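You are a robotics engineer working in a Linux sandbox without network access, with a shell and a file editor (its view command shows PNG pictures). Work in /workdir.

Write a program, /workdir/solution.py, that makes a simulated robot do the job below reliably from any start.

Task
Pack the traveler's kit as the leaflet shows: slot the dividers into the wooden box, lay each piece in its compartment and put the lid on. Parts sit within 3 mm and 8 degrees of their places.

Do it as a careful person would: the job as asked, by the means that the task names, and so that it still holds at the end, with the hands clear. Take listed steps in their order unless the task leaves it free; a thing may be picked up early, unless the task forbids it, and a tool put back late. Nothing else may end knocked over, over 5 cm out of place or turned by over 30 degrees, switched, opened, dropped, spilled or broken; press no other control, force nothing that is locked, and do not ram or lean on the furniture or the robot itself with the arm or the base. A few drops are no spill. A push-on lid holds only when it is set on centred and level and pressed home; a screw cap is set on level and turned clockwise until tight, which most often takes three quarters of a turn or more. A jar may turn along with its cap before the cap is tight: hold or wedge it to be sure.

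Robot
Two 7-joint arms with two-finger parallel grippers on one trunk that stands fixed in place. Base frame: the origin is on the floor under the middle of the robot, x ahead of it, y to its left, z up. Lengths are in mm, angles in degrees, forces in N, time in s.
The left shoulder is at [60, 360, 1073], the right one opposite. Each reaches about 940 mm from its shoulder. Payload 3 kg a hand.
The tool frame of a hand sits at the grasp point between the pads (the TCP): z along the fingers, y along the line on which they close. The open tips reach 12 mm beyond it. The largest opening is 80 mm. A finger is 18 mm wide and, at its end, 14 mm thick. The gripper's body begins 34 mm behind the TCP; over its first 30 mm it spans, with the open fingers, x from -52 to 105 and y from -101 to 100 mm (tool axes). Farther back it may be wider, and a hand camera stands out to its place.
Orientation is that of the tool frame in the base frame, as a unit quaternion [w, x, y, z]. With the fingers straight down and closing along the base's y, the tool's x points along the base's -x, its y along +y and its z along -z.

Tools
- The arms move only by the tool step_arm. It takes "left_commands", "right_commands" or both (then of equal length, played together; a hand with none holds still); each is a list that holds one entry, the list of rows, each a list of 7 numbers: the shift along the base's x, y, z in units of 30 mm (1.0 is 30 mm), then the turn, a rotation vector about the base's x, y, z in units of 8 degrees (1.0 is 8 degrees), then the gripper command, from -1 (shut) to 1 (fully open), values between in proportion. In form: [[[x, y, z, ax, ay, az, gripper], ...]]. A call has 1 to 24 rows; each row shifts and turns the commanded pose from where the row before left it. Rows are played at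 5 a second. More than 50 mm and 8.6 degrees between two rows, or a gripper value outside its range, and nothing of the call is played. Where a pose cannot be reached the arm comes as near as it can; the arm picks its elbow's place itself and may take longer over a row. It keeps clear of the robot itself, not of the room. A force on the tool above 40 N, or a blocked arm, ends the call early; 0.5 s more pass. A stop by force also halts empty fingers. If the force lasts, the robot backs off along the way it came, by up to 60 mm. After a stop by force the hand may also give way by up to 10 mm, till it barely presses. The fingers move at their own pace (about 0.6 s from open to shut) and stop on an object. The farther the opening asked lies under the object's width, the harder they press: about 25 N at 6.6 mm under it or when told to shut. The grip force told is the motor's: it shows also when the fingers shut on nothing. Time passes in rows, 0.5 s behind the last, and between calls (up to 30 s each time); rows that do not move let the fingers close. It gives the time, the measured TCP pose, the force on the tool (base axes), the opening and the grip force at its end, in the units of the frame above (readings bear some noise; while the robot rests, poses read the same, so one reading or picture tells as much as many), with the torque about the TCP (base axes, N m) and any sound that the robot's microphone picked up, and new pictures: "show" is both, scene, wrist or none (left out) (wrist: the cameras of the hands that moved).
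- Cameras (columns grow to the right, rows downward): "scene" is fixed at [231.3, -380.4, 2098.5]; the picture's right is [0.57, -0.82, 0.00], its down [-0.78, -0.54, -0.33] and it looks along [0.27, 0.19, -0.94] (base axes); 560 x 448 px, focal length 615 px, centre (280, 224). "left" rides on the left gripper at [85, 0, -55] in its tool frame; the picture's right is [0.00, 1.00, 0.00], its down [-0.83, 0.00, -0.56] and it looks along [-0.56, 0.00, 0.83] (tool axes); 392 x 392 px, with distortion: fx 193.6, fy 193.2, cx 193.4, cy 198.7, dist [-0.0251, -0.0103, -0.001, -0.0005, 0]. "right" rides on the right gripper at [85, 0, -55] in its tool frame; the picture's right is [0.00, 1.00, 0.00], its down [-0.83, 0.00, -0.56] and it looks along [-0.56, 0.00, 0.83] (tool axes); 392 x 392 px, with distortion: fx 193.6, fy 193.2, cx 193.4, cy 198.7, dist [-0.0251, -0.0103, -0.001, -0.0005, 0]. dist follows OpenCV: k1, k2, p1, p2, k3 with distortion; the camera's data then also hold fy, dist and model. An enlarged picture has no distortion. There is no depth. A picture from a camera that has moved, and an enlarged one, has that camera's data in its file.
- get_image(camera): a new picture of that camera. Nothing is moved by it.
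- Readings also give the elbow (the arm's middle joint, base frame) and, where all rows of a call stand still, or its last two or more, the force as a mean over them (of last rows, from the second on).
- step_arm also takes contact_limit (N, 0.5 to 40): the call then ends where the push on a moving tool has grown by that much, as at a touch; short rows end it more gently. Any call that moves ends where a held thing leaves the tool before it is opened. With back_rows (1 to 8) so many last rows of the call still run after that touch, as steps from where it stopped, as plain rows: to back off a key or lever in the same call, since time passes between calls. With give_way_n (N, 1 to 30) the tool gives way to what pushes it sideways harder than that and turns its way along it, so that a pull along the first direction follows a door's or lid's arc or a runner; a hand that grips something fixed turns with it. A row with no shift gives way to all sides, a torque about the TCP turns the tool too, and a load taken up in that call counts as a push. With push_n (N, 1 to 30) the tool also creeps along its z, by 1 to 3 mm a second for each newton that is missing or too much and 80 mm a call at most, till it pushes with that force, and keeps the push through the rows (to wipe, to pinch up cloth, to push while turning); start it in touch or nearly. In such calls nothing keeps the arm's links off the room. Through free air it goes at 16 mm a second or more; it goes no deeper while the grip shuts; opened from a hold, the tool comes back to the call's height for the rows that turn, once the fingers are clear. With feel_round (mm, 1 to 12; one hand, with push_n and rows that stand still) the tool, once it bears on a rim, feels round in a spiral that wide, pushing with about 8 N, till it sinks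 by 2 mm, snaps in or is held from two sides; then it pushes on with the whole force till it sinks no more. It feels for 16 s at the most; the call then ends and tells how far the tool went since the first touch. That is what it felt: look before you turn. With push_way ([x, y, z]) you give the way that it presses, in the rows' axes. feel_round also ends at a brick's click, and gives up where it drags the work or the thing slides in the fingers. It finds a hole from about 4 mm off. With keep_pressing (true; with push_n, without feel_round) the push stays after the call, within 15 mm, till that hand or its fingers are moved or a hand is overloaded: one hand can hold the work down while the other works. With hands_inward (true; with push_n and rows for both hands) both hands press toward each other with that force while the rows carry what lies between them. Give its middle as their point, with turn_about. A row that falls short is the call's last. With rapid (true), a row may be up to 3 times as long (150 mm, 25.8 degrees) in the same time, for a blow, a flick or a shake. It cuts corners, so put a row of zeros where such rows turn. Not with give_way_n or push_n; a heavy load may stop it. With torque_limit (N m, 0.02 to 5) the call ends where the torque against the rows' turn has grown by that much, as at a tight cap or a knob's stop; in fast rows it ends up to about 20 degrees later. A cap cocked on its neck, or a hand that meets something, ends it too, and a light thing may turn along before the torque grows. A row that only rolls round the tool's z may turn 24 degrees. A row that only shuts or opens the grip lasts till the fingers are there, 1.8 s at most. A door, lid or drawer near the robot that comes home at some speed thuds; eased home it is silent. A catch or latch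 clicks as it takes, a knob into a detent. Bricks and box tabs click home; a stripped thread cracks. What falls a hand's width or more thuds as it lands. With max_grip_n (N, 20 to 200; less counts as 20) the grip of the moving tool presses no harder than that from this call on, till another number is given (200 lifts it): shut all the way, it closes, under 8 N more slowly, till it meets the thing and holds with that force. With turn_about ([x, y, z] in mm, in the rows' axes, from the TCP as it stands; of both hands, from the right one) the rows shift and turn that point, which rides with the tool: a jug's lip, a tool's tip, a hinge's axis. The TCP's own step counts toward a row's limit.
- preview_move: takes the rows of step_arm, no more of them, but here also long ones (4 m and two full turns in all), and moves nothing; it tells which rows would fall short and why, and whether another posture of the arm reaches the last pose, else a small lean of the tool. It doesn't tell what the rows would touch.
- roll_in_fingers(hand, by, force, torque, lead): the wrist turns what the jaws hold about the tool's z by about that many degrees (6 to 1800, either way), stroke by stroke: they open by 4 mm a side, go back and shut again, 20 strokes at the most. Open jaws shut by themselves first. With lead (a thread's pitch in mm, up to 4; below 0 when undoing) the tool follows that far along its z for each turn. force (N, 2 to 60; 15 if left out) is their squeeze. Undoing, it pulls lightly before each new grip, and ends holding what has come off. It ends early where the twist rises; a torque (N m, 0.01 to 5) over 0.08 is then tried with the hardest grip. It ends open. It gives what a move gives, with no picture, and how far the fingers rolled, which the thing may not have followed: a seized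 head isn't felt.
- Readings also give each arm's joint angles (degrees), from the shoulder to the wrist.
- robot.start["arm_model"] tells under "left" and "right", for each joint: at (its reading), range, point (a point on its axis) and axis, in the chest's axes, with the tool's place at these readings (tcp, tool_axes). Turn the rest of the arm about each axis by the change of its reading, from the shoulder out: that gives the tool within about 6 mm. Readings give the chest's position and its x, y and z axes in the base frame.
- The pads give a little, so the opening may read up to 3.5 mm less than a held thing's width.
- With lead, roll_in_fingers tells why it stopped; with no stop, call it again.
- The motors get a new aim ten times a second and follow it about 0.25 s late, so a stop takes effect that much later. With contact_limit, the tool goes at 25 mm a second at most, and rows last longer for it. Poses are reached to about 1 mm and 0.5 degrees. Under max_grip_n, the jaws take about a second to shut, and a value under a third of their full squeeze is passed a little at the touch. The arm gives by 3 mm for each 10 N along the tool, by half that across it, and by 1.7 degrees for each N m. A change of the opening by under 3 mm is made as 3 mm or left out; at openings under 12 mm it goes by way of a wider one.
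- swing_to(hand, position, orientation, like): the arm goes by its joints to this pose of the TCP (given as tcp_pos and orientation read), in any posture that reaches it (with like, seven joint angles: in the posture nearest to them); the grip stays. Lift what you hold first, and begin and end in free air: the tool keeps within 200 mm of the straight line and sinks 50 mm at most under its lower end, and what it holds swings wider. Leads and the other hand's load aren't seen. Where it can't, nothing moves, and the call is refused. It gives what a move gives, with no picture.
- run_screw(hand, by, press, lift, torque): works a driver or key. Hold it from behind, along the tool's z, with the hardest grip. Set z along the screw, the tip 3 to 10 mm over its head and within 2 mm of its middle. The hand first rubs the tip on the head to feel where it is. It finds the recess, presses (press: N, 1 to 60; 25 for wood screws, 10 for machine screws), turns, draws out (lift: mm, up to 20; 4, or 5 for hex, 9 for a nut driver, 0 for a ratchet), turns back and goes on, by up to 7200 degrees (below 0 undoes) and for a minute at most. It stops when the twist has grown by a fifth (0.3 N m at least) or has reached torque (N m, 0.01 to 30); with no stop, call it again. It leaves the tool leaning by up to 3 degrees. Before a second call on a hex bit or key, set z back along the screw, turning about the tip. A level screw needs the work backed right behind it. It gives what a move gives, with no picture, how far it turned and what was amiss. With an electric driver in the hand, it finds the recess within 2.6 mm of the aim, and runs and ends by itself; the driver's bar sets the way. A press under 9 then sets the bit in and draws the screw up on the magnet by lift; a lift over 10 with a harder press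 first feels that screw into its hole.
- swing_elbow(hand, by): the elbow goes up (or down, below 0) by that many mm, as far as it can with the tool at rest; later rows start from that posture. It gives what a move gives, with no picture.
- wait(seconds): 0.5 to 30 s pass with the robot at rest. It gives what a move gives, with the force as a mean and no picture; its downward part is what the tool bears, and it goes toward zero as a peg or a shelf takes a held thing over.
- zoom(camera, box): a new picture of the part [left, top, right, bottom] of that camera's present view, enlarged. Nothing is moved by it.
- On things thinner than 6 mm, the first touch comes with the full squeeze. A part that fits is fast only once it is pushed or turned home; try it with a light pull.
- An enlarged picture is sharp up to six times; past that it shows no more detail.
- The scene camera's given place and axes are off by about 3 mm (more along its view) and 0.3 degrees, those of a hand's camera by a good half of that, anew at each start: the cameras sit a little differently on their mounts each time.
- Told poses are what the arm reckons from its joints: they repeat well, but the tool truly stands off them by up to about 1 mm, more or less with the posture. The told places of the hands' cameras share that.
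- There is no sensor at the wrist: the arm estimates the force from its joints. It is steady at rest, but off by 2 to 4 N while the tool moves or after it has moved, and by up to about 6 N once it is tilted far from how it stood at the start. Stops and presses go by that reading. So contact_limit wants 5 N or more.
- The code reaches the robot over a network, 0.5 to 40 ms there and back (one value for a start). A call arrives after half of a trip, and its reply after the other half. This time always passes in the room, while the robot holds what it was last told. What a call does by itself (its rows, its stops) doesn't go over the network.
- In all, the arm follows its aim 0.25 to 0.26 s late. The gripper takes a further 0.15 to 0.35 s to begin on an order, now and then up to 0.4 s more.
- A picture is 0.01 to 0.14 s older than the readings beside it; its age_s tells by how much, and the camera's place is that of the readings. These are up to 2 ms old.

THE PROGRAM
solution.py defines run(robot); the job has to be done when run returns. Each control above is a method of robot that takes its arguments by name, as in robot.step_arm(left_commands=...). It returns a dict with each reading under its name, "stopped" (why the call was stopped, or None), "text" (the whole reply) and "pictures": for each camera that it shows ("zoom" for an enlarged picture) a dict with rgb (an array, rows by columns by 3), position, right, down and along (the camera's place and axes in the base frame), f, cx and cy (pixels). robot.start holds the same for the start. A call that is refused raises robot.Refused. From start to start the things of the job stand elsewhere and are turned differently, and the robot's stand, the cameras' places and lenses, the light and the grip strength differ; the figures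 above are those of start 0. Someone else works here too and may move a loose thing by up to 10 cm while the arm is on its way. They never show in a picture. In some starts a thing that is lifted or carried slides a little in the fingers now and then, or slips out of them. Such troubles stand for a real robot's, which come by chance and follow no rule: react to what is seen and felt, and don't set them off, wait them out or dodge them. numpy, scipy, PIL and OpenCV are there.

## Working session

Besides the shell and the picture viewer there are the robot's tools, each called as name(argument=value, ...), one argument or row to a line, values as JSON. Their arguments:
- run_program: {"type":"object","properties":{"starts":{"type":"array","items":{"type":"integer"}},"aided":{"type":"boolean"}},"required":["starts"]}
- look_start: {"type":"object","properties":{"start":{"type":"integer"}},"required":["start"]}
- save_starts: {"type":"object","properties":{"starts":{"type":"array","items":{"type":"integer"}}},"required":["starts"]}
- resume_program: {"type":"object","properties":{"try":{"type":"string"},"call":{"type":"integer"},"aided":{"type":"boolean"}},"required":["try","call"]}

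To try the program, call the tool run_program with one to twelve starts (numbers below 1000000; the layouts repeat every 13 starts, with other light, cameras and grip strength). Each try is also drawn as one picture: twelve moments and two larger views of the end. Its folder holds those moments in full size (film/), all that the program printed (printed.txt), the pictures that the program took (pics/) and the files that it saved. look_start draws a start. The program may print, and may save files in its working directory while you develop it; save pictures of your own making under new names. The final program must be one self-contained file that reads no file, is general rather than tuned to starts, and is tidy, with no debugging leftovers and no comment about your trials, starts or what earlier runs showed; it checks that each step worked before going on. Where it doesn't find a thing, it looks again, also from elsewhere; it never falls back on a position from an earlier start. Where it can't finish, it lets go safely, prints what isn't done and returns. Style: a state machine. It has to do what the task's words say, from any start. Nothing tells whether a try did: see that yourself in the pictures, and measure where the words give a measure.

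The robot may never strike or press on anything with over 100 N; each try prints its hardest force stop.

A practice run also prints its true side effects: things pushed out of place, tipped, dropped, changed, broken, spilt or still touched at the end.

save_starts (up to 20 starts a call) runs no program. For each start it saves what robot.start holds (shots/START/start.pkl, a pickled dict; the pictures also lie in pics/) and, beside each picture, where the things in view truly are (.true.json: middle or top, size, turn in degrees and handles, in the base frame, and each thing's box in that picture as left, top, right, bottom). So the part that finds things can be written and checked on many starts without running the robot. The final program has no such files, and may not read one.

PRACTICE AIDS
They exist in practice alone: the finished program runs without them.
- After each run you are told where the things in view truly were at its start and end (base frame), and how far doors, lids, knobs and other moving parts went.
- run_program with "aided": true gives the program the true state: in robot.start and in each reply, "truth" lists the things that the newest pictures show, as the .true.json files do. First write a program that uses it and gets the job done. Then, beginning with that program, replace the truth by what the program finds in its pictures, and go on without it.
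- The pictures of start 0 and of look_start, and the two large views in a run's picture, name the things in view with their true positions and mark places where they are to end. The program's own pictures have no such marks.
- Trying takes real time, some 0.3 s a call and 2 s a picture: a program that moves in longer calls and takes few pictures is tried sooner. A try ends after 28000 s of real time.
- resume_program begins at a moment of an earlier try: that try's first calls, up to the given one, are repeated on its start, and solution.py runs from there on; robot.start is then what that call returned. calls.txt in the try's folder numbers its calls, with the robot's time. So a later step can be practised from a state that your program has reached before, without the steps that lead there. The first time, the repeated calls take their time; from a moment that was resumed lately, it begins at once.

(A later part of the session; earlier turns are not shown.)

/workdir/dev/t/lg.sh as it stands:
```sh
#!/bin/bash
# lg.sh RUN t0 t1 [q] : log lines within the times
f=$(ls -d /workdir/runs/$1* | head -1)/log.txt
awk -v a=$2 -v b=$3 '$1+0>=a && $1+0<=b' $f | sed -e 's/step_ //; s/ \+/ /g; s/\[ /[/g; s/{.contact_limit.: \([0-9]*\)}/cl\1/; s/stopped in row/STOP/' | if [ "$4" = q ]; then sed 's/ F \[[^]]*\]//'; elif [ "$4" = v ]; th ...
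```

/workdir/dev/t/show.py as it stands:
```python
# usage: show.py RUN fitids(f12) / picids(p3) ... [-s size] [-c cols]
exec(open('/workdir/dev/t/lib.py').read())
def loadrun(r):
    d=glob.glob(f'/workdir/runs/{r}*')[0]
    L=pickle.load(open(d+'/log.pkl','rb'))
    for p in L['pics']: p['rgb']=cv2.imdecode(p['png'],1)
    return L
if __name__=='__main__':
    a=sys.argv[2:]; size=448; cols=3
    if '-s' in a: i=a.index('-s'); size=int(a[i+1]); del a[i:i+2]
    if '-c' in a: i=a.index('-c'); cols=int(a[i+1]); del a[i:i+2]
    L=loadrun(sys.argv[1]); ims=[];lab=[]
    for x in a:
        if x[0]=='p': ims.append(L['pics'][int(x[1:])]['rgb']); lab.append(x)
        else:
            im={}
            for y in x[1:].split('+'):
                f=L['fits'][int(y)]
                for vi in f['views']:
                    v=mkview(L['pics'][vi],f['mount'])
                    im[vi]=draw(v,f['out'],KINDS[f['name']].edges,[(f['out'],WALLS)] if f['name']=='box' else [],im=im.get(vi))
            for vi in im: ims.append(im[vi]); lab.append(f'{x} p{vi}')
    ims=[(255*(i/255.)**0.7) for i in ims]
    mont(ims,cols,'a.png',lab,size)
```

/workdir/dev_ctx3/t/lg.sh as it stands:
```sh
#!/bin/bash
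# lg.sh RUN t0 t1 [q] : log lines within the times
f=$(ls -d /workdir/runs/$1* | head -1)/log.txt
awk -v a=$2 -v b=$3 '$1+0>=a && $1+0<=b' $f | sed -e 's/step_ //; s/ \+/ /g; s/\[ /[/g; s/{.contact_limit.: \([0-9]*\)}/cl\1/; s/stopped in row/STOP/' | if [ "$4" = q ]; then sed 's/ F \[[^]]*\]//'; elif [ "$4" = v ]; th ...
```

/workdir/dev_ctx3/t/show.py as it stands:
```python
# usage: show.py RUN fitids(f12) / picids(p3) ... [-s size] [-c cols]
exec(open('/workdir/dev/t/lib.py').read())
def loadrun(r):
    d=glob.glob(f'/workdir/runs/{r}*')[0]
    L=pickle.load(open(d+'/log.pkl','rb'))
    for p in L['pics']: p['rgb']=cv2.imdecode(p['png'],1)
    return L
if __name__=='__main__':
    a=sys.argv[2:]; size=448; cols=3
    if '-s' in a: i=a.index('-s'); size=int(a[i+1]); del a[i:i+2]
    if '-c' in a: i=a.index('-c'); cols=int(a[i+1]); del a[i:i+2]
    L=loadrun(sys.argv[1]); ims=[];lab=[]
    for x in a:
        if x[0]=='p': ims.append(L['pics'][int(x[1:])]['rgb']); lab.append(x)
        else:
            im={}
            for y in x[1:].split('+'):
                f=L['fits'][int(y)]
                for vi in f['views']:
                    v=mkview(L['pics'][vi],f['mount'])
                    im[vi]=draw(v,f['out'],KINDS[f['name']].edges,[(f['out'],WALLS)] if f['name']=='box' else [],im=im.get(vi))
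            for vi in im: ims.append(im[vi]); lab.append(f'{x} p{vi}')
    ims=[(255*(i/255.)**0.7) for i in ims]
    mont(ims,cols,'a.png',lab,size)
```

run_program(
  starts=[0,3,5,6,7,8],
  aided=true,
)

```text
start 0: the program ran to its end; ended at 729 s after 572 calls; force stops 0; side effects: none; picture: runs/019_start0/film.png
truly, at the start (base frame, mm): keepsake box middle [772.0, -143.0, 760.0], turned -89.0 degrees; long divider middle [668.0, 153.0, 755.0], turned -99.0 degrees; short divider middle [601.0, 164.0, 755.0], turned -99.0 degrees; short divider middle [634.0, 158.0, 755.0], turned -99.0 degrees; bee seal tin middle [771.0, -343.0, 748.0], turned 51.0 degrees; tree seal tin middle [694.0, -400.0, 748.0], turned 107.0 degrees; teal washi tape middle [836.0, -382.0, 747.0], turned -91.0 degrees; postage stamp box middle [629.0, -236.0, 748.0], turned -45.0 degrees; pink ticket bundle middle [592.0, -390.0, 748.0], turned 144.0 degrees; manila tag bundle middle [644.0, -482.0, 747.0], turned 40.0 degrees; red washi tape middle [806.0, -471.0, 747.0], turned -8.0 degrees; little brass key middle [615.0, -28.0, 753.0], turned -84.0 degrees; keepsake box lid middle [825.0, 128.0, 756.0], turned -89.0 degrees; divider rest middle [634.0, 158.0, 746.0], turned -99.0 degrees; key rest middle [613.0, -27.0, 745.0], turned -84.0 degrees; teal box left front ear middle [607.0, 387.0, 741.0], turned to -0.0 degrees (shut 90.0, open 0.0)
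truly, at the end (base frame, mm): keepsake box middle [741.0, -123.0, 760.0], turned -90.0 degrees; long divider middle [741.0, -124.0, 756.0], turned -90.0 degrees; short divider middle [741.0, -79.0, 756.0], turned -180.0 degrees; short divider middle [741.0, -147.0, 756.0], turned -180.0 degrees; bee seal tin middle [776.0, -44.0, 753.0], turned -89.0 degrees; tree seal tin middle [706.0, -45.0, 753.0], turned -90.0 degrees; teal washi tape middle [775.0, -114.0, 752.0], turned -30.0 degrees; postage stamp box middle [707.0, -113.0, 753.0], turned -90.0 degrees; pink ticket bundle middle [775.0, -192.0, 753.0], turned -90.0 degrees; manila tag bundle middle [711.0, -192.0, 752.0], turned -91.0 degrees; red washi tape middle [776.0, -113.0, 767.0], turned -173.0 degrees; little brass key middle [708.0, -195.0, 762.0], turned -90.0 degrees; keepsake box lid middle [825.0, 128.0, 756.0], turned -89.0 degrees; teal box left front ear middle [607.0, 387.0, 741.0], turned to -0.0 degrees (shut 90.0, open 0.0); teal box left side middle [606.0, 489.0, 741.0], turned to 0.0 degrees (shut 90.0, open 0.0); teal box left back ear middle [607.0, 590.0, 741.0], turned to 0.0 degrees (shut 90.0, open 0.0)
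truly, parts that move: teal box left front ear turns from 90 (shut) to 0 (open) degrees: -0 at the start, -0 to -0 on the way, -0 at the end; teal box left side turns from 90 (shut) to 0 (open) degrees: 0 at the start, 0 to 0 on the way, 0 at the end; teal box left back ear turns from 90 (shut) to 0 (open) degrees: 0 at the start, 0 to 0 on the way, 0 at the end; teal box inner wall turns from 90 (shut) to 0 (open) degrees: -0 at the start, -0 to -0 on the way, -0 at the end
250 bee  [-0.5 -0.1] -9
306 tree [ 2.9 -0.1] 0
557 key [0.5 2.7] 0
588 mani [-0.9  4.5] -1
588 Setback: the manila tags can't be reached in its compartment.
611 mani [-0.8  4.7] -1
611 Setback: the manila tags can't be reached in its compartment.
633 mani [-0.8  4.6] -1
633 Setback: the manila tags can't be reached in its compartment.
654 mani [-0.6  4.6] -1
654 Setback: the manila tags can't be reached in its compartment.
678 mani [-0.8  4.7] -1
678 Setback: the manila tags can't be reached in its compartment.
703 mani [-0.8  4.6] -1
703 Setback: the manila tags can't be reached in its compartment.
725 mani [-0.8  4.5] -1
725 Setback: the manila tags can't be reached in its compartment.
Not done: manila tags, pink tickets, stamp box, tree tin, bee tin, lid
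pics 138 cpu 47

start 3: the program ran to its end; ended at 725 s after 556 calls; force stops 0; side effects: none; picture: runs/019_start3/film.png
truly, at the start (base frame, mm): keepsake box middle [775.0, -130.0, 760.0], turned -90.0 degrees; long divider middle [667.0, 100.0, 755.0], turned -83.0 degrees; short divider middle [600.0, 92.0, 755.0], turned -83.0 degrees; short divider middle [634.0, 96.0, 755.0], turned -83.0 degrees; bee seal tin middle [902.0, -206.0, 748.0], turned -170.0 degrees; tree seal tin middle [643.0, -263.0, 748.0], turned -152.0 degrees; teal washi tape middle [916.0, -462.0, 747.0], turned -75.0 degrees; postage stamp box middle [790.0, -375.0, 748.0], turned -126.0 degrees; pink ticket bundle middle [647.0, -409.0, 748.0], turned -55.0 degrees; manila tag bundle middle [857.0, -303.0, 747.0], turned 94.0 degrees; red washi tape middle [778.0, -442.0, 747.0], turned 156.0 degrees; little brass key middle [605.0, -123.0, 753.0], turned -56.0 degrees; keepsake box lid middle [799.0, 139.0, 756.0], turned -89.0 degrees; divider rest middle [634.0, 96.0, 746.0], turned -83.0 degrees; key rest middle [604.0, -123.0, 745.0], turned -56.0 degrees
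truly, at the end (base frame, mm): keepsake box middle [745.0, -138.0, 760.0], turned -86.0 degrees; long divider middle [745.0, -138.0, 756.0], turned -86.0 degrees; short divider middle [741.0, -93.0, 756.0], turned -176.0 degrees; short divider middle [747.0, -162.0, 756.0], turned -176.0 degrees; tree seal tin middle [705.0, -61.0, 753.0], turned -86.0 degrees; teal washi tape middle [778.0, -125.0, 752.0], turned -160.0 degrees; postage stamp box middle [710.0, -130.0, 753.0], turned -85.0 degrees; pink ticket bundle middle [784.0, -205.0, 753.0], turned -85.0 degrees; manila tag bundle middle [716.0, -209.0, 752.0], turned -85.0 degrees; red washi tape middle [777.0, -124.0, 767.0], turned 70.0 degrees; little brass key middle [716.0, -212.0, 762.0], turned -86.0 degrees; keepsake box lid middle [745.0, -138.0, 790.0], turned -86.0 degrees; teal box left front ear middle [607.0, 387.0, 741.0], turned to -0.0 degrees (shut 90.0, open 0.0); teal box left side middle [606.0, 489.0, 741.0], turned to 0.0 degrees (shut 90.0, open 0.0); key rest middle [604.0, -123.0, 745.0], turned -56.0 degrees; teal box left back ear middle [607.0, 590.0, 741.0], turned to 0.0 degrees (shut 90.0, open 0.0)
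truly, parts that move: teal box left front ear turns from 90 (shut) to 0 (open) degrees: -0 at the start, -0 to -0 on the way, -0 at the end; teal box left side turns from 90 (shut) to 0 (open) degrees: 0 at the start, 0 to 0 on the way, 0 at the end; teal box left back ear turns from 90 (shut) to 0 (open) degrees: 0 at the start, 0 to 0 on the way, 0 at the end; teal box inner wall turns from 90 (shut) to 0 (open) degrees: -0 at the start, -0 to -0 on the way, -0 at the end; teal box wall top turns from 90 (shut) to 0 (open) degrees: -0 at the start, -0 to -0 on the way, -0 at the end
193 Setback: the second short divider is not seen in the fingers.
371 tree [ 2.7 -2.4] 1
pics 124 cpu 44

start 5: the program ran to its end; ended at 419 s after 275 calls; force stops 0; side effects: none; picture: runs/019_start5/film.png
truly, at the start (base frame, mm): keepsake box middle [750.0, -150.0, 760.0], turned -93.0 degrees; long divider middle [688.0, 114.0, 755.0], turned -78.0 degrees; short divider middle [621.0, 100.0, 755.0], turned -78.0 degrees; short divider middle [654.0, 107.0, 755.0], turned -78.0 degrees; bee seal tin middle [882.0, -303.0, 748.0], turned -91.0 degrees; tree seal tin middle [715.0, -486.0, 748.0], turned -117.0 degrees; teal washi tape middle [647.0, -407.0, 747.0], turned -81.0 degrees; postage stamp box middle [867.0, -479.0, 748.0], turned 154.0 degrees; pink ticket bundle middle [629.0, -330.0, 748.0], turned 179.0 degrees; manila tag bundle middle [741.0, -406.0, 747.0], turned 152.0 degrees; red washi tape middle [727.0, -328.0, 747.0], turned 53.0 degrees; little brass key middle [593.0, -64.0, 753.0], turned -63.0 degrees; keepsake box lid middle [820.0, 151.0, 756.0], turned -90.0 degrees; teal box left back ear middle [607.0, 590.0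, 741.0], turned to 0.0 degrees (shut 90.0, open 0.0); teal box left side middle [606.0, 489.0, 741.0], turned to 0.0 degrees (shut 90.0, open 0.0); teal box left lid wing middle [616.0, 693.0, 741.0], turned to 0.0 degrees (shut 90.0, open 0.0)
truly, at the end (base frame, mm): keepsake box middle [696.0, -381.0, 776.0], turned -113.0 degrees; long divider middle [696.0, -381.0, 772.0], turned -113.0 degrees; short divider middle [757.0, -100.0, 751.0], turned 176.0 degrees; short divider middle [654.0, 107.0, 755.0], turned -78.0 degrees; bee seal tin middle [882.0, -303.0, 748.0], turned -91.0 degrees; postage stamp box middle [867.0, -479.0, 748.0], turned 154.0 degrees; pink ticket bundle middle [629.0, -329.0, 748.0], turned 178.0 degrees; little brass key middle [593.0, -64.0, 753.0], turned -63.0 degrees; keepsake box lid middle [820.0, 151.0, 756.0], turned -90.0 degrees; teal box left front ear middle [607.0, 387.0, 741.0], turned to -0.0 degrees (shut 90.0, open 0.0); teal box left side middle [606.0, 489.0, 741.0], turned to 0.0 degrees (shut 90.0, open 0.0); teal box left back ear middle [607.0, 590.0, 741.0], turned to 0.0 degrees (shut 90.0, open 0.0); key rest middle [591.0, -63.0, 745.0], turned -63.0 degrees; teal box front wall middle [735.0, 387.0, 741.0], turned to -0.0 degrees (shut 90.0, open 0.0); teal box middle [735.0, 489.0, 741.0], turned 0.0 degrees; teal box wall top middle [735.0, 357.0, 741.0], turned to -0.0 degrees (shut 90.0, open 0.0)
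truly, parts that move: teal box left back ear turns from 90 (shut) to 0 (open) degrees: 0 at the start, 0 to 0 on the way, 0 at the end; teal box left side turns from 90 (shut) to 0 (open) degrees: 0 at the start, 0 to 0 on the way, 0 at the end; teal box left lid wing turns from 90 (shut) to 0 (open) degrees: 0 at the start, 0 to 0 on the way, 0 at the end; teal box left front ear turns from 90 (shut) to 0 (open) degrees: -0 at the start, -0 to -0 on the way, -0 at the end; teal box inner wall turns from 90 (shut) to 0 (open) degrees: -0 at the start, -0 to -0 on the way, -0 at the end; teal box front wall turns from 90 (shut) to 0 (open) degrees: -0 at the start, -0 to -0 on the way, -0 at the end; teal box wall top turns from 90 (shut) to 0 (open) degrees: -0 at the start, -0 to -0 on the way, -0 at the end
161 Setback: the first short divider did not meet the box's wall.
176 Setback: the box was not found.
212 Setback: the tree tin was not found.
257 Setback: the tree tin was not found.
303 Setback: the tree tin was not found.
348 Setback: the tree tin was not found.
391 Setback: the tree tin was not found.
Not done: first short divider, second short divider, bee tin, tree tin, teal tape, stamp box, pink tickets, ma
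pics 64 cpu 92

start 6: the program ran to its end; ended at 971 s after 603 calls; force stops 0; side effects: none; picture: runs/019_start6/film.png
truly, at the start (base frame, mm): keepsake box middle [779.0, -116.0, 760.0], turned -89.0 degrees; long divider middle [649.0, 148.0, 755.0], turned -95.0 degrees; short divider middle [581.0, 153.0, 755.0], turned -95.0 degrees; short divider middle [615.0, 150.0, 755.0], turned -95.0 degrees; bee seal tin middle [877.0, -448.0, 748.0], turned -18.0 degrees; tree seal tin middle [652.0, -458.0, 748.0], turned 31.0 degrees; teal washi tape middle [839.0, -312.0, 747.0], turned 142.0 degrees; postage stamp box middle [589.0, -70.0, 748.0], turned 90.0 degrees; pink ticket bundle middle [564.0, -194.0, 748.0], turned -109.0 degrees; manila tag bundle middle [763.0, -392.0, 747.0], turned 30.0 degrees; red washi tape middle [911.0, -113.0, 747.0], turned 125.0 degrees; little brass key middle [643.0, -159.0, 753.0], turned -80.0 degrees; keepsake box lid middle [805.0, 152.0, 756.0], turned -77.0 degrees; divider rest middle [615.0, 150.0, 746.0], turned -95.0 degrees; key rest middle [641.0, -158.0, 745.0], turned -80.0 degrees; teal box inner wall middle [735.0, 327.0, 741.0], turned to -0.0 degrees (shut 90.0, open 0.0)
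truly, at the end (base frame, mm): keepsake box middle [753.0, -120.0, 760.0], turned -80.0 degrees; long divider middle [753.0, -120.0, 756.0], turned -80.0 degrees; short divider middle [745.0, -76.0, 756.0], turned 10.0 degrees; short divider middle [757.0, -144.0, 756.0], turned -170.0 degrees; bee seal tin middle [771.0, -36.0, 753.0], turned -80.0 degrees; tree seal tin middle [705.0, -48.0, 753.0], turned -79.0 degrees; teal washi tape middle [785.0, -104.0, 752.0], turned 63.0 degrees; postage stamp box middle [589.0, -70.0, 748.0], turned 90.0 degrees; pink ticket bundle middle [564.0, -194.0, 748.0], turned -109.0 degrees; manila tag bundle middle [763.0, -392.0, 747.0], turned 30.0 degrees; red washi tape middle [911.0, -113.0, 747.0], turned 125.0 degrees; little brass key middle [643.0, -159.0, 753.0], turned -80.0 degrees; keepsake box lid middle [805.0, 152.0, 756.0], turned -77.0 degrees; teal box left front ear middle [607.0, 387.0, 741.0], turned to -0.0 degrees (shut 90.0, open 0.0); teal box left side middle [606.0, 489.0, 741.0], turned to 0.0 degrees (shut 90.0, open 0.0); key rest middle [641.0, -158.0, 745.0], turned -80.0 degrees
truly, parts that move: teal box inner wall turns from 90 (shut) to 0 (open) degrees: -0 at the start, -0 to -0 on the way, -0 at the end; teal box left front ear turns from 90 (shut) to 0 (open) degrees: -0 at the start, -0 to -0 on the way, -0 at the end; teal box left side turns from 90 (shut) to 0 (open) degrees: 0 at the start, 0 to 0 on the way, 0 at the end; teal box wall top turns from 90 (shut) to 0 (open) degrees: -0 at the start, -0 to -0 on the way, -0 at the end; teal box front wall turns from 90 (shut) to 0 (open) degrees: -0 at the start, -0 to -0 on the way, -0 at the end
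238 Setback: the fingertips did not meet the bee tin.
322 Setback: the right arm was stopped: stopped in row 5 (right hand): the arm was blocked (forearm on something o
424 Setback: the right arm was stopped: stopped in row 5 (right hand): the arm was blocked (forearm on something o
532 Setback: the right arm was stopped: stopped in row 5 (right hand): the arm was blocked; the commanded pose is 
622 Setback: the bee tin is not where it was.
896 Setback: the stamp box is not where it was.
965 Setback: the stamp box is not where it was.
Not done: stamp box, pink tickets, manila tags, red tape, key, lid
pics 109 cpu 172

start 7: the program ran to its end; ended at 522 s after 386 calls; force stops 0; side effects: none; picture: runs/019_start7/film.png
truly, at the start (base frame, mm): keepsake box middle [782.0, -127.0, 760.0], turned -89.0 degrees; long divider middle [643.0, 134.0, 755.0], turned -95.0 degrees; short divider middle [575.0, 140.0, 755.0], turned -95.0 degrees; short divider middle [609.0, 137.0, 755.0], turned -95.0 degrees; bee seal tin middle [587.0, -448.0, 748.0], turned 6.0 degrees; tree seal tin middle [695.0, -289.0, 748.0], turned 170.0 degrees; teal washi tape middle [873.0, -305.0, 747.0], turned 47.0 degrees; postage stamp box middle [664.0, -152.0, 748.0], turned 18.0 degrees; pink ticket bundle middle [615.0, -364.0, 748.0], turned 23.0 degrees; manila tag bundle middle [720.0, -385.0, 747.0], turned -167.0 degrees; red washi tape middle [933.0, -458.0, 747.0], turned -34.0 degrees; little brass key middle [598.0, -66.0, 753.0], turned -65.0 degrees; keepsake box lid middle [792.0, 138.0, 756.0], turned -83.0 degrees; divider rest middle [609.0, 137.0, 746.0], turned -95.0 degrees; teal box inner wall middle [735.0, 327.0, 741.0], turned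 to -0.0 degrees (shut 90.0, open 0.0); teal box wall top middle [735.0, 357.0, 741.0], turned to -0.0 degrees (shut 90.0, open 0.0)
truly, at the end (base frame, mm): keepsake box middle [765.0, -126.0, 760.0], turned -74.0 degrees; long divider middle [765.0, -127.0, 756.0], turned -74.0 degrees; short divider middle [753.0, -84.0, 756.0], turned -164.0 degrees; short divider middle [771.0, -149.0, 756.0], turned -164.0 degrees; bee seal tin middle [776.0, -41.0, 753.0], turned -75.0 degrees; tree seal tin middle [711.0, -60.0, 753.0], turned -75.0 degrees; teal washi tape middle [795.0, -107.0, 752.0], turned 122.0 degrees; postage stamp box middle [597.0, -189.0, 748.0], turned 14.0 degrees; pink ticket bundle middle [615.0, -364.0, 748.0], turned 23.0 degrees; manila tag bundle middle [720.0, -385.0, 747.0], turned -167.0 degrees; red washi tape middle [933.0, -458.0, 747.0], turned -34.0 degrees; little brass key middle [598.0, -66.0, 753.0], turned -65.0 degrees; keepsake box lid middle [792.0, 138.0, 756.0], turned -83.0 degrees; teal box left front ear middle [607.0, 387.0, 741.0], turned to -0.0 degrees (shut 90.0, open 0.0); teal box left side middle [606.0, 489.0, 741.0], turned to 0.0 degrees (shut 90.0, open 0.0); key rest middle [597.0, -65.0, 745.0], turned -65.0 degrees
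truly, parts that move: teal box inner wall turns from 90 (shut) to 0 (open) degrees: -0 at the start, -0 to -0 on the way, -0 at the end; teal box wall top turns from 90 (shut) to 0 (open) degrees: -0 at the start, -0 to -0 on the way, -0 at the end; teal box left front ear turns from 90 (shut) to 0 (open) degrees: -0 at the start, -0 to -0 on the way, -0 at the end; teal box left side turns from 90 (shut) to 0 (open) degrees: 0 at the start, 0 to 0 on the way, 0 at the end; teal box front wall turns from 90 (shut) to 0 (open) degrees: -0 at the start, -0 to -0 on the way, -0 at the end
91 Setback: the right arm was stopped: stopped in row 3 (right hand): the held thing left the tool; the commanded
377 Setback: the stamp box is not where it was.
416 Setback: the fingers found no stamp box.
446 Setback: the stamp box is not where it was.
470 Setback: the stamp box is not where it was.
493 Setback: the stamp box is not where it was.
519 Setback: the stamp box is not where it was.
Not done: stamp box, pink tickets, manila tags, red tape, key, lid
pics 85 cpu 55

start 8: the program ran to its end; ended at 779 s after 599 calls; force stops 0; side effects: none; picture: runs/019_start8/film.png
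truly, at the start (base frame, mm): keepsake box middle [813.0, -147.0, 760.0], turned -80.0 degrees; long divider middle [665.0, 130.0, 755.0], turned -90.0 degrees; short divider middle [597.0, 129.0, 755.0], turned -90.0 degrees; short divider middle [631.0, 129.0, 755.0], turned -90.0 degrees; bee seal tin middle [715.0, -478.0, 748.0], turned -172.0 degrees; tree seal tin middle [795.0, -369.0, 748.0], turned 5.0 degrees; teal washi tape middle [791.0, -434.0, 747.0], turned -143.0 degrees; postage stamp box middle [655.0, -57.0, 748.0], turned 104.0 degrees; pink ticket bundle middle [605.0, -291.0, 748.0], turned -173.0 degrees; manila tag bundle middle [930.0, -338.0, 747.0], turned 133.0 degrees; red washi tape middle [855.0, -444.0, 747.0], turned 23.0 degrees; little brass key middle [618.0, -169.0, 753.0], turned -98.0 degrees; keepsake box lid middle [805.0, 127.0, 756.0], turned -94.0 degrees; divider rest middle [631.0, 129.0, 746.0], turned -90.0 degrees; key rest middle [617.0, -168.0, 745.0], turned -98.0 degrees
truly, at the end (base frame, mm): keepsake box middle [750.0, -147.0, 760.0], turned -100.0 degrees; long divider middle [750.0, -147.0, 756.0], turned -100.0 degrees; short divider middle [758.0, -103.0, 756.0], turned 170.0 degrees; short divider middle [746.0, -170.0, 756.0], turned 170.0 degrees; bee seal tin middle [798.0, -74.0, 753.0], turned -100.0 degrees; tree seal tin middle [730.0, -63.0, 753.0], turned -100.0 degrees; teal washi tape middle [786.0, -143.0, 752.0], turned -94.0 degrees; postage stamp box middle [718.0, -130.0, 753.0], turned -100.0 degrees; pink ticket bundle middle [772.0, -222.0, 753.0], turned -100.0 degrees; manila tag bundle middle [705.0, -209.0, 752.0], turned -100.0 degrees; red washi tape middle [786.0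, -142.0, 767.0], turned 74.0 degrees; little brass key middle [706.0, -211.0, 762.0], turned -100.0 degrees; keepsake box lid middle [751.0, -147.0, 790.0], turned -100.0 degrees; key rest middle [617.0, -168.0, 745.0], turned -98.0 degrees; teal box left front ear middle [607.0, 387.0, 741.0], turned to -0.0 degrees (shut 90.0, open 0.0); teal box left side middle [606.0, 489.0, 741.0], turned to 0.0 degrees (shut 90.0, open 0.0)
truly, parts that move: teal box left front ear turns from 90 (shut) to 0 (open) degrees: -0 at the start, -0 to -0 on the way, -0 at the end; teal box left side turns from 90 (shut) to 0 (open) degrees: 0 at the start, 0 to 0 on the way, 0 at the end; teal box left back ear turns from 90 (shut) to 0 (open) degrees: 0 at the start, 0 to 0 on the way, 0 at the end; teal box inner wall turns from 90 (shut) to 0 (open) degrees: -0 at the start, -0 to -0 on the way, -0 at the end; teal box wall top turns from 90 (shut) to 0 (open) degrees: -0 at the start, -0 to -0 on the way, -0 at the end
102 Setback: the long divider is not seen in the fingers.
296 Setback: the fingers met something on their way down to the bee tin.
556 Setback: the manila tags is not where it was.
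pics 135 cpu 47
```

```bash
cd /workdir && W=140 dev/t/lg.sh 019_start0 528 590
```

```text
 529.1 #405 r n9 [787.9, -109.8, 880.5] yaw 18.9 lean 0.2 w 80.0 F [0.3, -1.0, 0.0] 
 529.1 fit97 box v[88] q0.91 [741. -125.3 740.1] -89.5/0.0 moved [0.8 -0.3 0.1] 0.1 err [-0. -2.3 0.1] 0.5 tilt 0
 529.1 fit98 red tape v[89] q0.98 [775.9 -114.4 760.1] -89.5/0.0 moved [-0.1 0.5 0. ] -0.0 err [-0.1 -1.4 0.6] 83.5 tilt 0
 529.1 off red tape [-0.1 0.5 0. ] -0.0 lean 0.0
 529.1 STATE choose red tape
 531.1 #408 r n6 [652.2, -5.8, 879.9] yaw 30.9 lean 0.1 w 80.0 F [0.4, -0.6, 0.6] 
 531.1 ident99 key v[90] q0.76 [614. -28.8 751. ] -83.9/0.0 moved [0.4 -0.2 0. ] -179.5 err [-1. -0.8 0.2] 0.1 tilt 0
 531.1 STATE plan_packing key
 531.1 STATE fetch key
 534.0 #410 r n11 [613.7, -29.0, 880.3] yaw 96.2 lean 0.3 w 40.1 F [0.8, 0.8, -0.2] 
 534.9 #411 r n2 [614.4, -29.6, 827.9] yaw 96.0 lean 0.3 w 40.1 F [0.7, -0.2, 0.3] 
 534.9 fit100 key v[91] q0.68 [613.5 -28.2 751. ] -84.0/0.0 moved [-0.7 -0.4 0. ] -0.2 err [-1.5 -0.2 0.2] -0.0 tilt 0
 536.3 #413 r n4 [614.0, -28.6, 779.9] yaw 96.0 lean 0.3 w 14.1 F [0.9, 0.6, 0.5] 
 538.0 #414 r n6 [613.7, -29.0, 762.0] yaw 96.0 lean 0.3 w 14.1 F [-0.5, -0.2, 0.5] cl10 
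 539.0 #415 r n1 [613.7, -29.0, 761.9] yaw 96.0 lean 0.3 w 2.9 F [-0.5, -0.1, 0.3] 
 539.0 held101 key v[92] q0.75 [613.5 -27.9 752. ] -84.0/1.0 moved [-0.3 -0.1 1. ] 0.0 err [-1.5 0.1 1.2] 0.0 tilt 0
 539.0 slip xyz [-0.1 0.1 -1. ] pitch -1.0
 540.3 #417 r n4 [613.4, -29.1, 776.7] yaw 96.0 lean 0.3 w 2.9 F [-0.2, 0.5, -1.0] 
 540.3 STATE lay key
 541.5 #418 r n3 [613.7, -28.6, 828.4] yaw 96.0 lean 0.3 w 2.9 F [-0.3, -0.5, -1.6] 
 544.0 #419 r n10 [706.9, -196.1, 828.2] yaw 90.5 lean 0.3 w 2.9 F [-0.8, -0.9, -1.0] 
 544.0 held102 key v[93] q0.68 [706.7 -195.4 818.8] -89.4/1.1 moved [0.4 -0.1 0.6] 0.1 err [-1.3 -0.4 1.1] 0.6 tilt 0
 544.0 slip xyz [0.5 0.1 -0.5] pitch -0.3
 544.0 fit103 box v[94] q0.89 [740.4 -124.2 740. ] -89.5/0.0 moved [-1.1 -0.5 0. ] 0.0 err [-0.6 -1.2 0. ] 0.5 tilt 0
 545.3 #422 r n3 [706.5, -195.4, 808.1] yaw 90.4 lean 0.1 w 2.9 F [-0.5, -0.6, 1.3] 
 548.2 #423 r n12 [707.0, -195.2, 772.6] yaw 90.5 lean 0.1 w 2.9 F [1.2, 0.3, 0.7] cl6 
 549.8 #424 r n3 [707.0, -195.2, 772.6] yaw 90.5 lean 0.0 w 13.9 F [1.0, 0.6, 3.1] 
 551.1 #425 r n4 [706.5, -195.0, 796.9] yaw 90.5 lean 0.1 w 13.9 F [0.5, -0.4, -0.7] 
 551.1 STATE choose key
 551.1 STATE verify key
 551.8 #426 r n1 [706.1, -195.3, 827.8] yaw 90.4 lean 0.1 w 13.9 F [-0.5, 0.5, -0.6] 
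 553.2 #427 r n2 [706.4, -195.4, 880.0] yaw 90.5 lean 0.2 w 80.0 F [-0.6, -2.1, -0.2] 
 556.2 #428 r n12 [750.1, -182.5, 880.1] yaw 14.5 lean 0.1 w 80.0 F [0.0, -2.0, 0.3] 
 557.3 #429 swing r n0 [750.3, -182.8, 880.5] yaw 14.2 lean 0.2 w 80.0 F [0.5, -0.2, -1.1] 
 557.3 fit104 box v[95] q0.90 [740.5 -124.9 739.8] -89.6/0.0 moved [0.7 0.1 -0.2] -0.1 err [-0.5 -1.9 -0.2] 0.4 tilt 0
 557.3 ident105 key v[96] q0.80 [709.2 -195.2 759.5] -89.8/0.0 moved [0.5 2.7 0. ] -0.2 err [-0.8 -0.2 -0.3] 0.2 tilt 0
 557.3 off key [0.5 2.7 0. ] -0.2 lean 0.0
 557.3 >> 557 key [0.5 2.7] 0
 557.3 STATE choose key
 558.4 #432 r n1 [752.5, -183.7, 880.6] yaw 14.4 lean 0.2 w 80.0 F [1.0, -0.8, -0.2] 
 558.4 ident106 key v[97] q0.80 [709.6 -195.2 759.7] -89.7/0.0 moved [-0. 0.4 0. ] 0.0 err [-0.4 -0.2 -0. ] 0.3 tilt 0
 558.4 STATE plan_packing key
 558.4 STATE fetch key
 561.5 #434 r n12 [709.5, -196.3, 880.4] yaw 90.2 lean 0.2 w 40.1 F [0.7, 0.0, -0.7] 
 562.5 #435 swing r n0 [709.7, -195.6, 880.4] yaw 90.0 lean 0.1 w 40.1 F [0.8, -1.4, 0.1] 
 563.5 #436 r n2 [709.4, -196.0, 828.1] yaw 90.0 lean 0.1 w 40.1 F [-0.1, -0.2, -0.3] 
 563.5 fit107 key v[98] q0.65 [709.1 -193.6 759.7] -89.7/0.0 moved [-1.6 -0.4 0. ] -0.0 err [-0.9 1.4 -0. ] 0.3 tilt 0
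 564.7 #438 r n3 [709.0, -194.3, 791.6] yaw 90.0 lean 0.2 w 14.1 F [-0.5, -1.0, 0.5] 
 566.4 #439 r n6 [709.3, -194.5, 773.2] yaw 90.0 lean 0.1 w 14.1 F [0.2, -1.4, 1.5] cl10 
 567.3 #440 r n1 [709.3, -194.5, 773.2] yaw 90.0 lean 0.1 w 2.9 F [0.1, -1.3, 1.4] 
 567.3 held108 key v[99] q0.49 [709.2 -193.3 760.6] -89.4/2.3 moved [-0.3 -0.1 0.9] 0.0 err [-0.8 1.7 0.8] 0.6 tilt 0
 567.3 slip xyz [0.2 0.1 -0.8] pitch -2.3
 568.7 #442 r n4 [709.1, -194.5, 788.1] yaw 90.0 lean 0.1 w 2.9 F [0.1, 0.4, -1.3] 
 568.7 STATE lay key
 570.0 #443 r n3 [708.9, -194.7, 828.0] yaw 90.0 lean 0.1 w 2.9 F [0.2, -0.5, 0.1] 
 570.7 #444 r n1 [706.7, -195.6, 829.1] yaw 90.0 lean 0.2 w 2.9 F [0.2, 0.6, -0.3] 
 570.7 held109 key v[100] q0.68 [706.6 -195.5 817.1] -89.5/1.0 moved [1.1 -0. 0.7] -0.1 err [-1.4 0.5 1.4] 0.5 tilt 0
 570.7 slip xyz [0.9 0. -0.7] pitch 1.2
 570.7 fit110 box v[101] q0.87 [740.4 -124.2 739.9] -89.5/0.0 moved [-0.7 -0.1 -0.1] 0.1 err [-0.6 -1.2 -0.1] 0.5 tilt 0
 572.0 #447 r n3 [706.2, -194.7, 808.4] yaw 90.0 lean 0.1 w 2.9 F [-1.0, -0.7, 0.4] 
 575.7 #448 r n12 [706.7, -194.8, 773.0] yaw 90.0 lean 0.2 w 2.9 F [0.0, -0.4, 4.4] cl6 
 577.2 #449 r n3 [706.8, -194.8, 772.6] yaw 90.0 lean 0.1 w 13.5 F [-1.9, -0.8, 4.1] 
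 578.5 #450 r n4 [706.7, -194.9, 796.8] yaw 90.0 lean 0.2 w 13.9 F [-0.8, 0.0, -0.3] 
 578.5 STATE choose key
 578.5 STATE verify key
 579.4 #451 r n1 [706.2, -195.0, 827.4] yaw 90.0 lean 0.2 w 13.9 F [-1.0, -0.1, 0.0] 
 580.9 #452 r n2 [705.9, -195.1, 879.0] yaw 90.0 lean 0.3 w 79.4 F [-0.4, 0.2, 0.8] 
 583.9 #453 r n12 [750.6, -183.1, 878.5] yaw 14.5 lean 0.3 w 79.4 F [-0.8, 0.6, -0.6] 
 584.9 #454 swing r n0 [749.2, -182.7, 879.8] yaw 14.1 lean 0.3 w 79.4 F [-0.2, 0.0, -1.6] 
 584.9 fit111 box v[102] q0.91 [740.6 -124.9 740. ] -89.5/0.0 moved [0.7 0.2 -0. ] -0.0 err [-0.4 -1.9 -0. ] 0.5 tilt 0
 584.9 ident112 key v[103] q0.81 [707. -195.5 759.7] -90.0/0.0 moved [0.8 0.4 0. ] -0.5 err [-1. -0.5 -0.1] -0.0 tilt 0
 584.9 off key [0.8 0.4 0. ] -0.5 lean 0.0
 584.9 STATE choose key
 584.9 STATE verify key
 586.3 #457 r n3 [788.1, -110.1, 879.5] yaw 18.6 lean 0.3 w 79.4 F [-0.9, -0.2, 0.7] 
 586.3 fit113 box v[104] q0.93 [741.1 -124.9 739.9] -89.5/0.0 moved [0. 0.5 -0.1] 0.0 err [0.1 -1.9 -0.1] 0.5 tilt 0
 586.3 fit114 red tape v[105] q0.99 [775.8 -114.4 759.9] -89.5/0.0 moved [0.3 0.3 0. ] -0.0 err [-0.2 -1.4 0.4] 83.5 tilt 0
 586.3 off red tape [0.3 0.3 0. ] -0.0 lean 0.0
 586.3 STATE choose red tape
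 586.3 STATE verify red tape
 588.4 #460 r n3 [751.2, -182.5, 879.4] yaw 14.7 lean 0.2 w 79.4 F [0.0, -0.9, 0.0] 
 588.4 fit115 box v[106] q0.90 [740.8 -124.9 740. ] -89.5/0.0 moved [-0. -0.3 -0. ] -0.0 err [-0.2 -1.9 -0. ] 0.5 tilt 0
 588.4 fit116 manila tags v[107] q0.95 [711.4 -193.3 745. ] -90.4/0.0 moved [-0.9 4.5 0. ] -0.9 err [0.4 -1.3 0.3] 0.6 tilt 0
 588.4 off manila tags [-0.9 4.5 0. ] -0.9 lean 0.0
 588.4 >> 588 mani [-0.9 4.5] -1
 588.4 SETBACK the manila tags can't be reached in its compartment
 588.4 >> Setback: the manila tags can't be reached in its compartment.
 588.4 STATE recover manila tags
```

```bash
cd /workdir && W=170 dev/t/lg.sh 019_start5 118 177
```

```text
 118.2 #84 r n13 [765.9, -266.4, 804.8] yaw -2.7 lean 0.3 w 2.2 F [0.8, -0.3, 0.0] cl12 STOP 12 (right hand): the force on the tool changed by as much as was asked; the c
 119.5 #85 r n5 [765.4, -266.5, 804.8] yaw -2.7 lean 0.3 w 2.2 F [0.7, -2.5, 0.4] cl12 STOP 4 (right hand): the force on the tool changed by as much as was asked; the com
 119.5 STATE slot first short divider
 120.5 #86 r n2 [765.0, -266.7, 831.4] yaw -2.7 lean 0.3 w 2.2 F [0.3, -0.2, -1.8] 
 122.8 #87 r n9 [791.1, -88.9, 831.1] yaw 23.5 lean 0.3 w 2.2 F [1.0, -2.0, -2.5] 
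 122.8 held25 first short divider v[17] q1.00 [774.1 -96.9 807.2] 23.6/0.7 moved [0.5 -0.5 0.9] 0.1 err [1.2 0.2 1.2] 179.6 tilt 0
 122.8 slip xyz [-0.8 -0.5 -0.7] pitch 0.7
 122.8 held26 first short divider v[18] q1.00 [773.9 -97.1 806.9] 23.6/0.7 moved [-0.6 -0.6 0.6] 0.1 err [1. -0. 0.9] 179.6 tilt 0
 122.8 slip xyz [0.3 -0.6 -0.4] pitch 0.6
 122.8 fit27 box v[19] q0.81 [751.5 -150.8 740.3] -92.7/0.0 moved [0.1 0.4 0.3] -0.0 err [1.5 -0.8 0.3] 0.3 tilt 0
 124.4 #91 r n4 [770.4, -98.4, 815.9] yaw 23.4 lean 0.2 w 2.2 F [0.5, -1.4, -0.8] 
 126.1 #92 r n6 [770.2, -98.4, 797.1] yaw 23.4 lean 0.2 w 2.2 F [-0.3, -1.2, 0.0] cl6 
 129.2 #93 r n13 [771.6, -106.8, 797.5] yaw -2.6 lean 0.2 w 2.2 F [-0.1, -1.1, -1.2] 
 129.2 fit28 box v[20] q0.88 [751.4 -145.4 740.3] -94.0/0.0 moved [-5.4 -0.3 0.3] -1.3 err [1.4 -0.4 0.3] -0.0 tilt 0
 130.2 #95 r n1 [772.6, -102.3, 794.9] yaw -3.9 lean 0.3 w 2.2 F [-0.3, -1.5, -0.8] 
 131.9 #96 r n13 [773.4, -101.4, 791.0] yaw -4.0 lean 0.3 w 2.2 F [-0.3, -1.6, 1.5] cl9 STOP 6 (right hand): the force on the tool changed by as much as was asked; the co
 133.4 #97 r n11 [773.4, -101.0, 790.5] yaw -4.0 lean 0.2 w 2.2 F [0.9, -1.0, -1.4] cl9 STOP 5 (right hand): the force on the tool changed by as much as was asked; the co
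 134.3 #98 r n2 [773.2, -102.1, 798.5] yaw -4.0 lean 0.0 w 2.2 F [0.6, -0.7, -1.7] 
 134.3 fit29 box v[21] q0.49 [756.7 -149.6 741. ] -95.8/0.0 moved [3.8 5.5 1. ] -1.8 err [5.7 -10.6 -5. ] 0.2 tilt 3
 137.1 #100 r n16 [774.1, -101.2, 789.2] yaw -4.0 lean 0.3 w 2.2 F [1.0, -0.8, -1.2] cl20 STOP 11 (right hand): the force on the tool changed by as much as was asked; the
 139.0 #101 r n12 [773.4, -101.3, 789.0] yaw -4.0 lean 0.2 w 2.2 F [0.6, -2.1, -0.4] cl20 STOP 7 (right hand): the force on the tool changed by as much as was asked; the 
 140.6 #102 r n3 [773.0, -101.7, 788.2] yaw -4.0 lean 0.3 w 16.1 F [0.9, -2.9, -0.1] 
 140.6 STATE choose first short divider
 140.6 STATE verify first short divider
 141.5 #103 r n2 [772.5, -101.8, 827.0] yaw -4.0 lean 0.4 w 16.1 F [0.5, -0.3, -1.5] 
 142.2 #104 r n1 [773.7, -101.8, 828.2] yaw -4.0 lean 0.3 w 16.1 F [0.0, -2.5, -0.8] 
 143.8 #105 r n3 [773.3, -102.2, 910.5] yaw -4.0 lean 0.0 w 80.0 F [0.8, -0.8, -0.4] 
 145.3 #106 r n4 [781.6, -90.8, 910.2] yaw 20.7 lean 0.2 w 80.0 F [0.4, -1.0, -0.9] 
 145.3 fit30 box v[22] q0.81 [752.1 -138.8 740.2] -95.6/0.0 moved [-6.6 0.2 0.2] -1.6 err [1.1 0.2 0.2] 0.4 tilt 0
 145.3 fit31 first short divider v[23] q0.92 [756.2 -97.7 745.2] -2.9/0.0 moved [0. -3.7 0. ] 2.7 err [1.2 1.3 -13.8] -178.9 tilt 7
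 145.3 off first short divider [0. -3.7 0. ] 2.7 lean 0.0
 145.3 STATE choose first short divider
 146.3 #109 r n1 [780.6, -88.1, 910.3] yaw 20.6 lean 0.1 w 80.0 F [0.5, -2.1, -1.1] 
 146.3 ident32 first short divider v[24] q0.85 [756. -98. 745.] -3.1/0.0 moved [-0.1 -0.2 0. ] -0.1 err [1. 1. -14.] -179.1 tilt 7
 146.3 STATE plan_packing first short divider
 146.3 STATE fetch first short divider
 147.8 #111 r n4 [774.6, -99.1, 909.6] yaw -3.2 lean 0.1 w 40.0 F [0.4, -1.3, -0.8] 
 148.9 #112 r n3 [775.3, -99.3, 829.1] yaw -3.0 lean 0.1 w 40.0 F [-0.1, -1.8, 0.5] 
 148.9 fit33 first short divider v[25] q0.94 [756. -99.7 745. ] -3.9/0.0 moved [-0. -1.8 0. ] -0.9 err [1. -0.7 -14. ] -179.9 tilt 7
 150.1 #114 r n3 [775.4, -100.9, 786.2] yaw -4.1 lean 0.1 w 16.1 F [-0.3, -0.9, -0.2] 
 151.8 #115 r n6 [775.4, -101.0, 768.0] yaw -4.0 lean 0.2 w 16.1 F [0.0, -1.0, 0.4] cl10 
 152.9 #116 r n1 [775.5, -101.0, 768.1] yaw -4.0 lean 0.2 w 2.5 F [0.1, -0.9, 0.4] 
 154.3 #117 r n4 [774.9, -100.7, 782.1] yaw -4.0 lean 0.1 w 2.5 F [0.2, -1.0, -2.7] 
 154.3 STATE level first short divider
 155.4 #118 r n3 [775.2, -101.0, 830.5] yaw -4.0 lean 0.3 w 2.5 F [-0.1, -0.7, -3.8] 
 157.5 #119 r n8 [760.8, -255.3, 831.2] yaw -5.8 lean 0.2 w 2.5 F [0.8, -1.8, -1.9] 
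 160.7 #120 r n13 [760.5, -254.9, 790.9] yaw -5.7 lean 0.4 w 2.5 F [-0.8, -2.4, -1.2] cl12 
 160.7 SETBACK the first short divider did not meet the box's wall
 160.7 >> Setback: the first short divider did not meet the box's wall.
 160.7 STATE recover first short divider
 161.8 #121 r n3 [760.6, -254.9, 791.2] yaw -5.7 lean 0.4 w 2.5 F [-0.7, -2.4, -1.3] 
 163.3 #122 r n5 [760.7, -255.1, 828.2] yaw -5.7 lean 0.4 w 2.5 F [1.3, -1.8, -3.1] 
 163.3 STATE survey first short divider
 165.7 #123 r n9 [760.2, -255.6, 1084.4] yaw -5.7 lean 0.3 w 2.5 F [-0.4, -1.5, -3.5] 
 168.4 #124 r n11 [567.7, 37.5, 1084.9] yaw 38.1 lean 0.2 w 2.5 F [0.3, -2.0, -2.8] 
 169.5 #125 swing r n0 [568.1, 37.4, 1085.7] yaw 38.0 lean 0.2 w 2.5 F [0.0, -2.0, -3.0] 
 171.7 #127 r n8 [673.0, -160.4, 1085.3] yaw 17.9 lean 0.4 w 2.5 F [1.0, -0.8, -2.3] 
 173.6 #129 r n7 [705.1, -352.5, 1085.0] yaw -2.1 lean 0.2 w 2.5 F [0.3, 0.0, -2.3] 
 175.0 #130 swing r n0 [705.0, -352.5, 1085.5] yaw -2.1 lean 0.2 w 2.5 F [0.9, -1.3, -3.8] 
 175.8 #131 r n1 [704.3, -382.0, 1085.1] yaw -2.1 lean 0.1 w 2.5 F [0.3, -2.6, -2.4] 
 175.8 fit34 box v[26, 27, 28] q0.21 [593.2 161.1 739.9] 38.4/0.0 moved [-12.1 -4.2 -0.1] -0.6 err [-87.8 574.1 -299.1] 133.4 tilt 21
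 175.8 SETBACK the box was not found
 175.8 >> Setback: the box was not found.
 175.8 STATE recover first short divider
```

```bash
cd /workdir && python3 dev/t/show.py 019_start5 p18 p19 p20 p21 p23 p25 -s 448 -c 3; grep -h -A1 "n13 .* lean" runs/01[5-9]*/log.txt | grep "box v" | awk '{for(i=1;i<=NF;i++) if($i=="moved") s=i; o=""; for(i=s+1;i<=NF && $i!="err";i++) o=o" "$i; print o}' | tr -d '[]' | awk '{printf "(%s %s %s) ", $1,$2,$4}'
```

```text
(-0.1 -0. 0.2) (-0.2 -1.3 0.0) (-0.3 0.2 0.0) (1.1 -3.2 1.8) (-0.2 -4.4 1.7) (1.7 -3.6 2.1) (0.8 -3.6 2.0) (-0.2 -2.8 1.3) (0. -1.6 -0.1) (-0.2 -0.1 0.0) (0.2 -2.3 1.0) (-0.2 -0.8 -0.2) (1.3 -4.5 2.2) (0.6 -4.5 1.9) (-0.8 -0.2 0.5) (0.3 -0.3 -0.1) (-0.2 -1.5 -0.4) (0.2 -1. -0.3) (0. -0.4 -0.2) (0.1 -0.7 -0.3) (0.7 -0. 0.0) (0.4 0.4 0.1) (0. 0.1 0.1) (4.1 -1.3 -0.9) (-0.6 -0. 0.0) (0.2 -0.1 -0.1) (0.6 -3.1 1.6) (-0. -3.4 1.9) (-0.5 0.1 -0.1) (-0.9 -0.7 0.1) (0.1 -0.5 0.2) (-0.1 -0.4 0.1) (0. 0. 0.0) (-0.2 -0. 0.1) (-0.1 -0.1 -0.1) (0. 0.5 -0.2) (-0.1 -0.2 -0.1) (0.4 0. -0.2) (-0.2 0.4 -0.1) (-0.5 0.6 0.0) (-0.6 0. 0.0) (0.4 0.5 -0.3) (-0. -0.4 -0.1) (0.3 -2. -0.1) (-0.1 0. 0.0) (0.3 -0.1 0.0) (0.2 -0.1 -0.3) (-0.1 -0.1 0.1) (-5.4 -0.3 -1.3) (0.1 0.1 0.0) (-0.1 -0.6 -0.1) (-0.1 -0.2 -0.1) (-0.2 0.6 -0.1) (0.1 -0.1 0.1) (0. -0.9 0.1) (-0.2 -0.4 -0.1) (0.2 -0.2 0.0) (0.4 0.1 0.0) (0. 0.1 -0.1) 
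```

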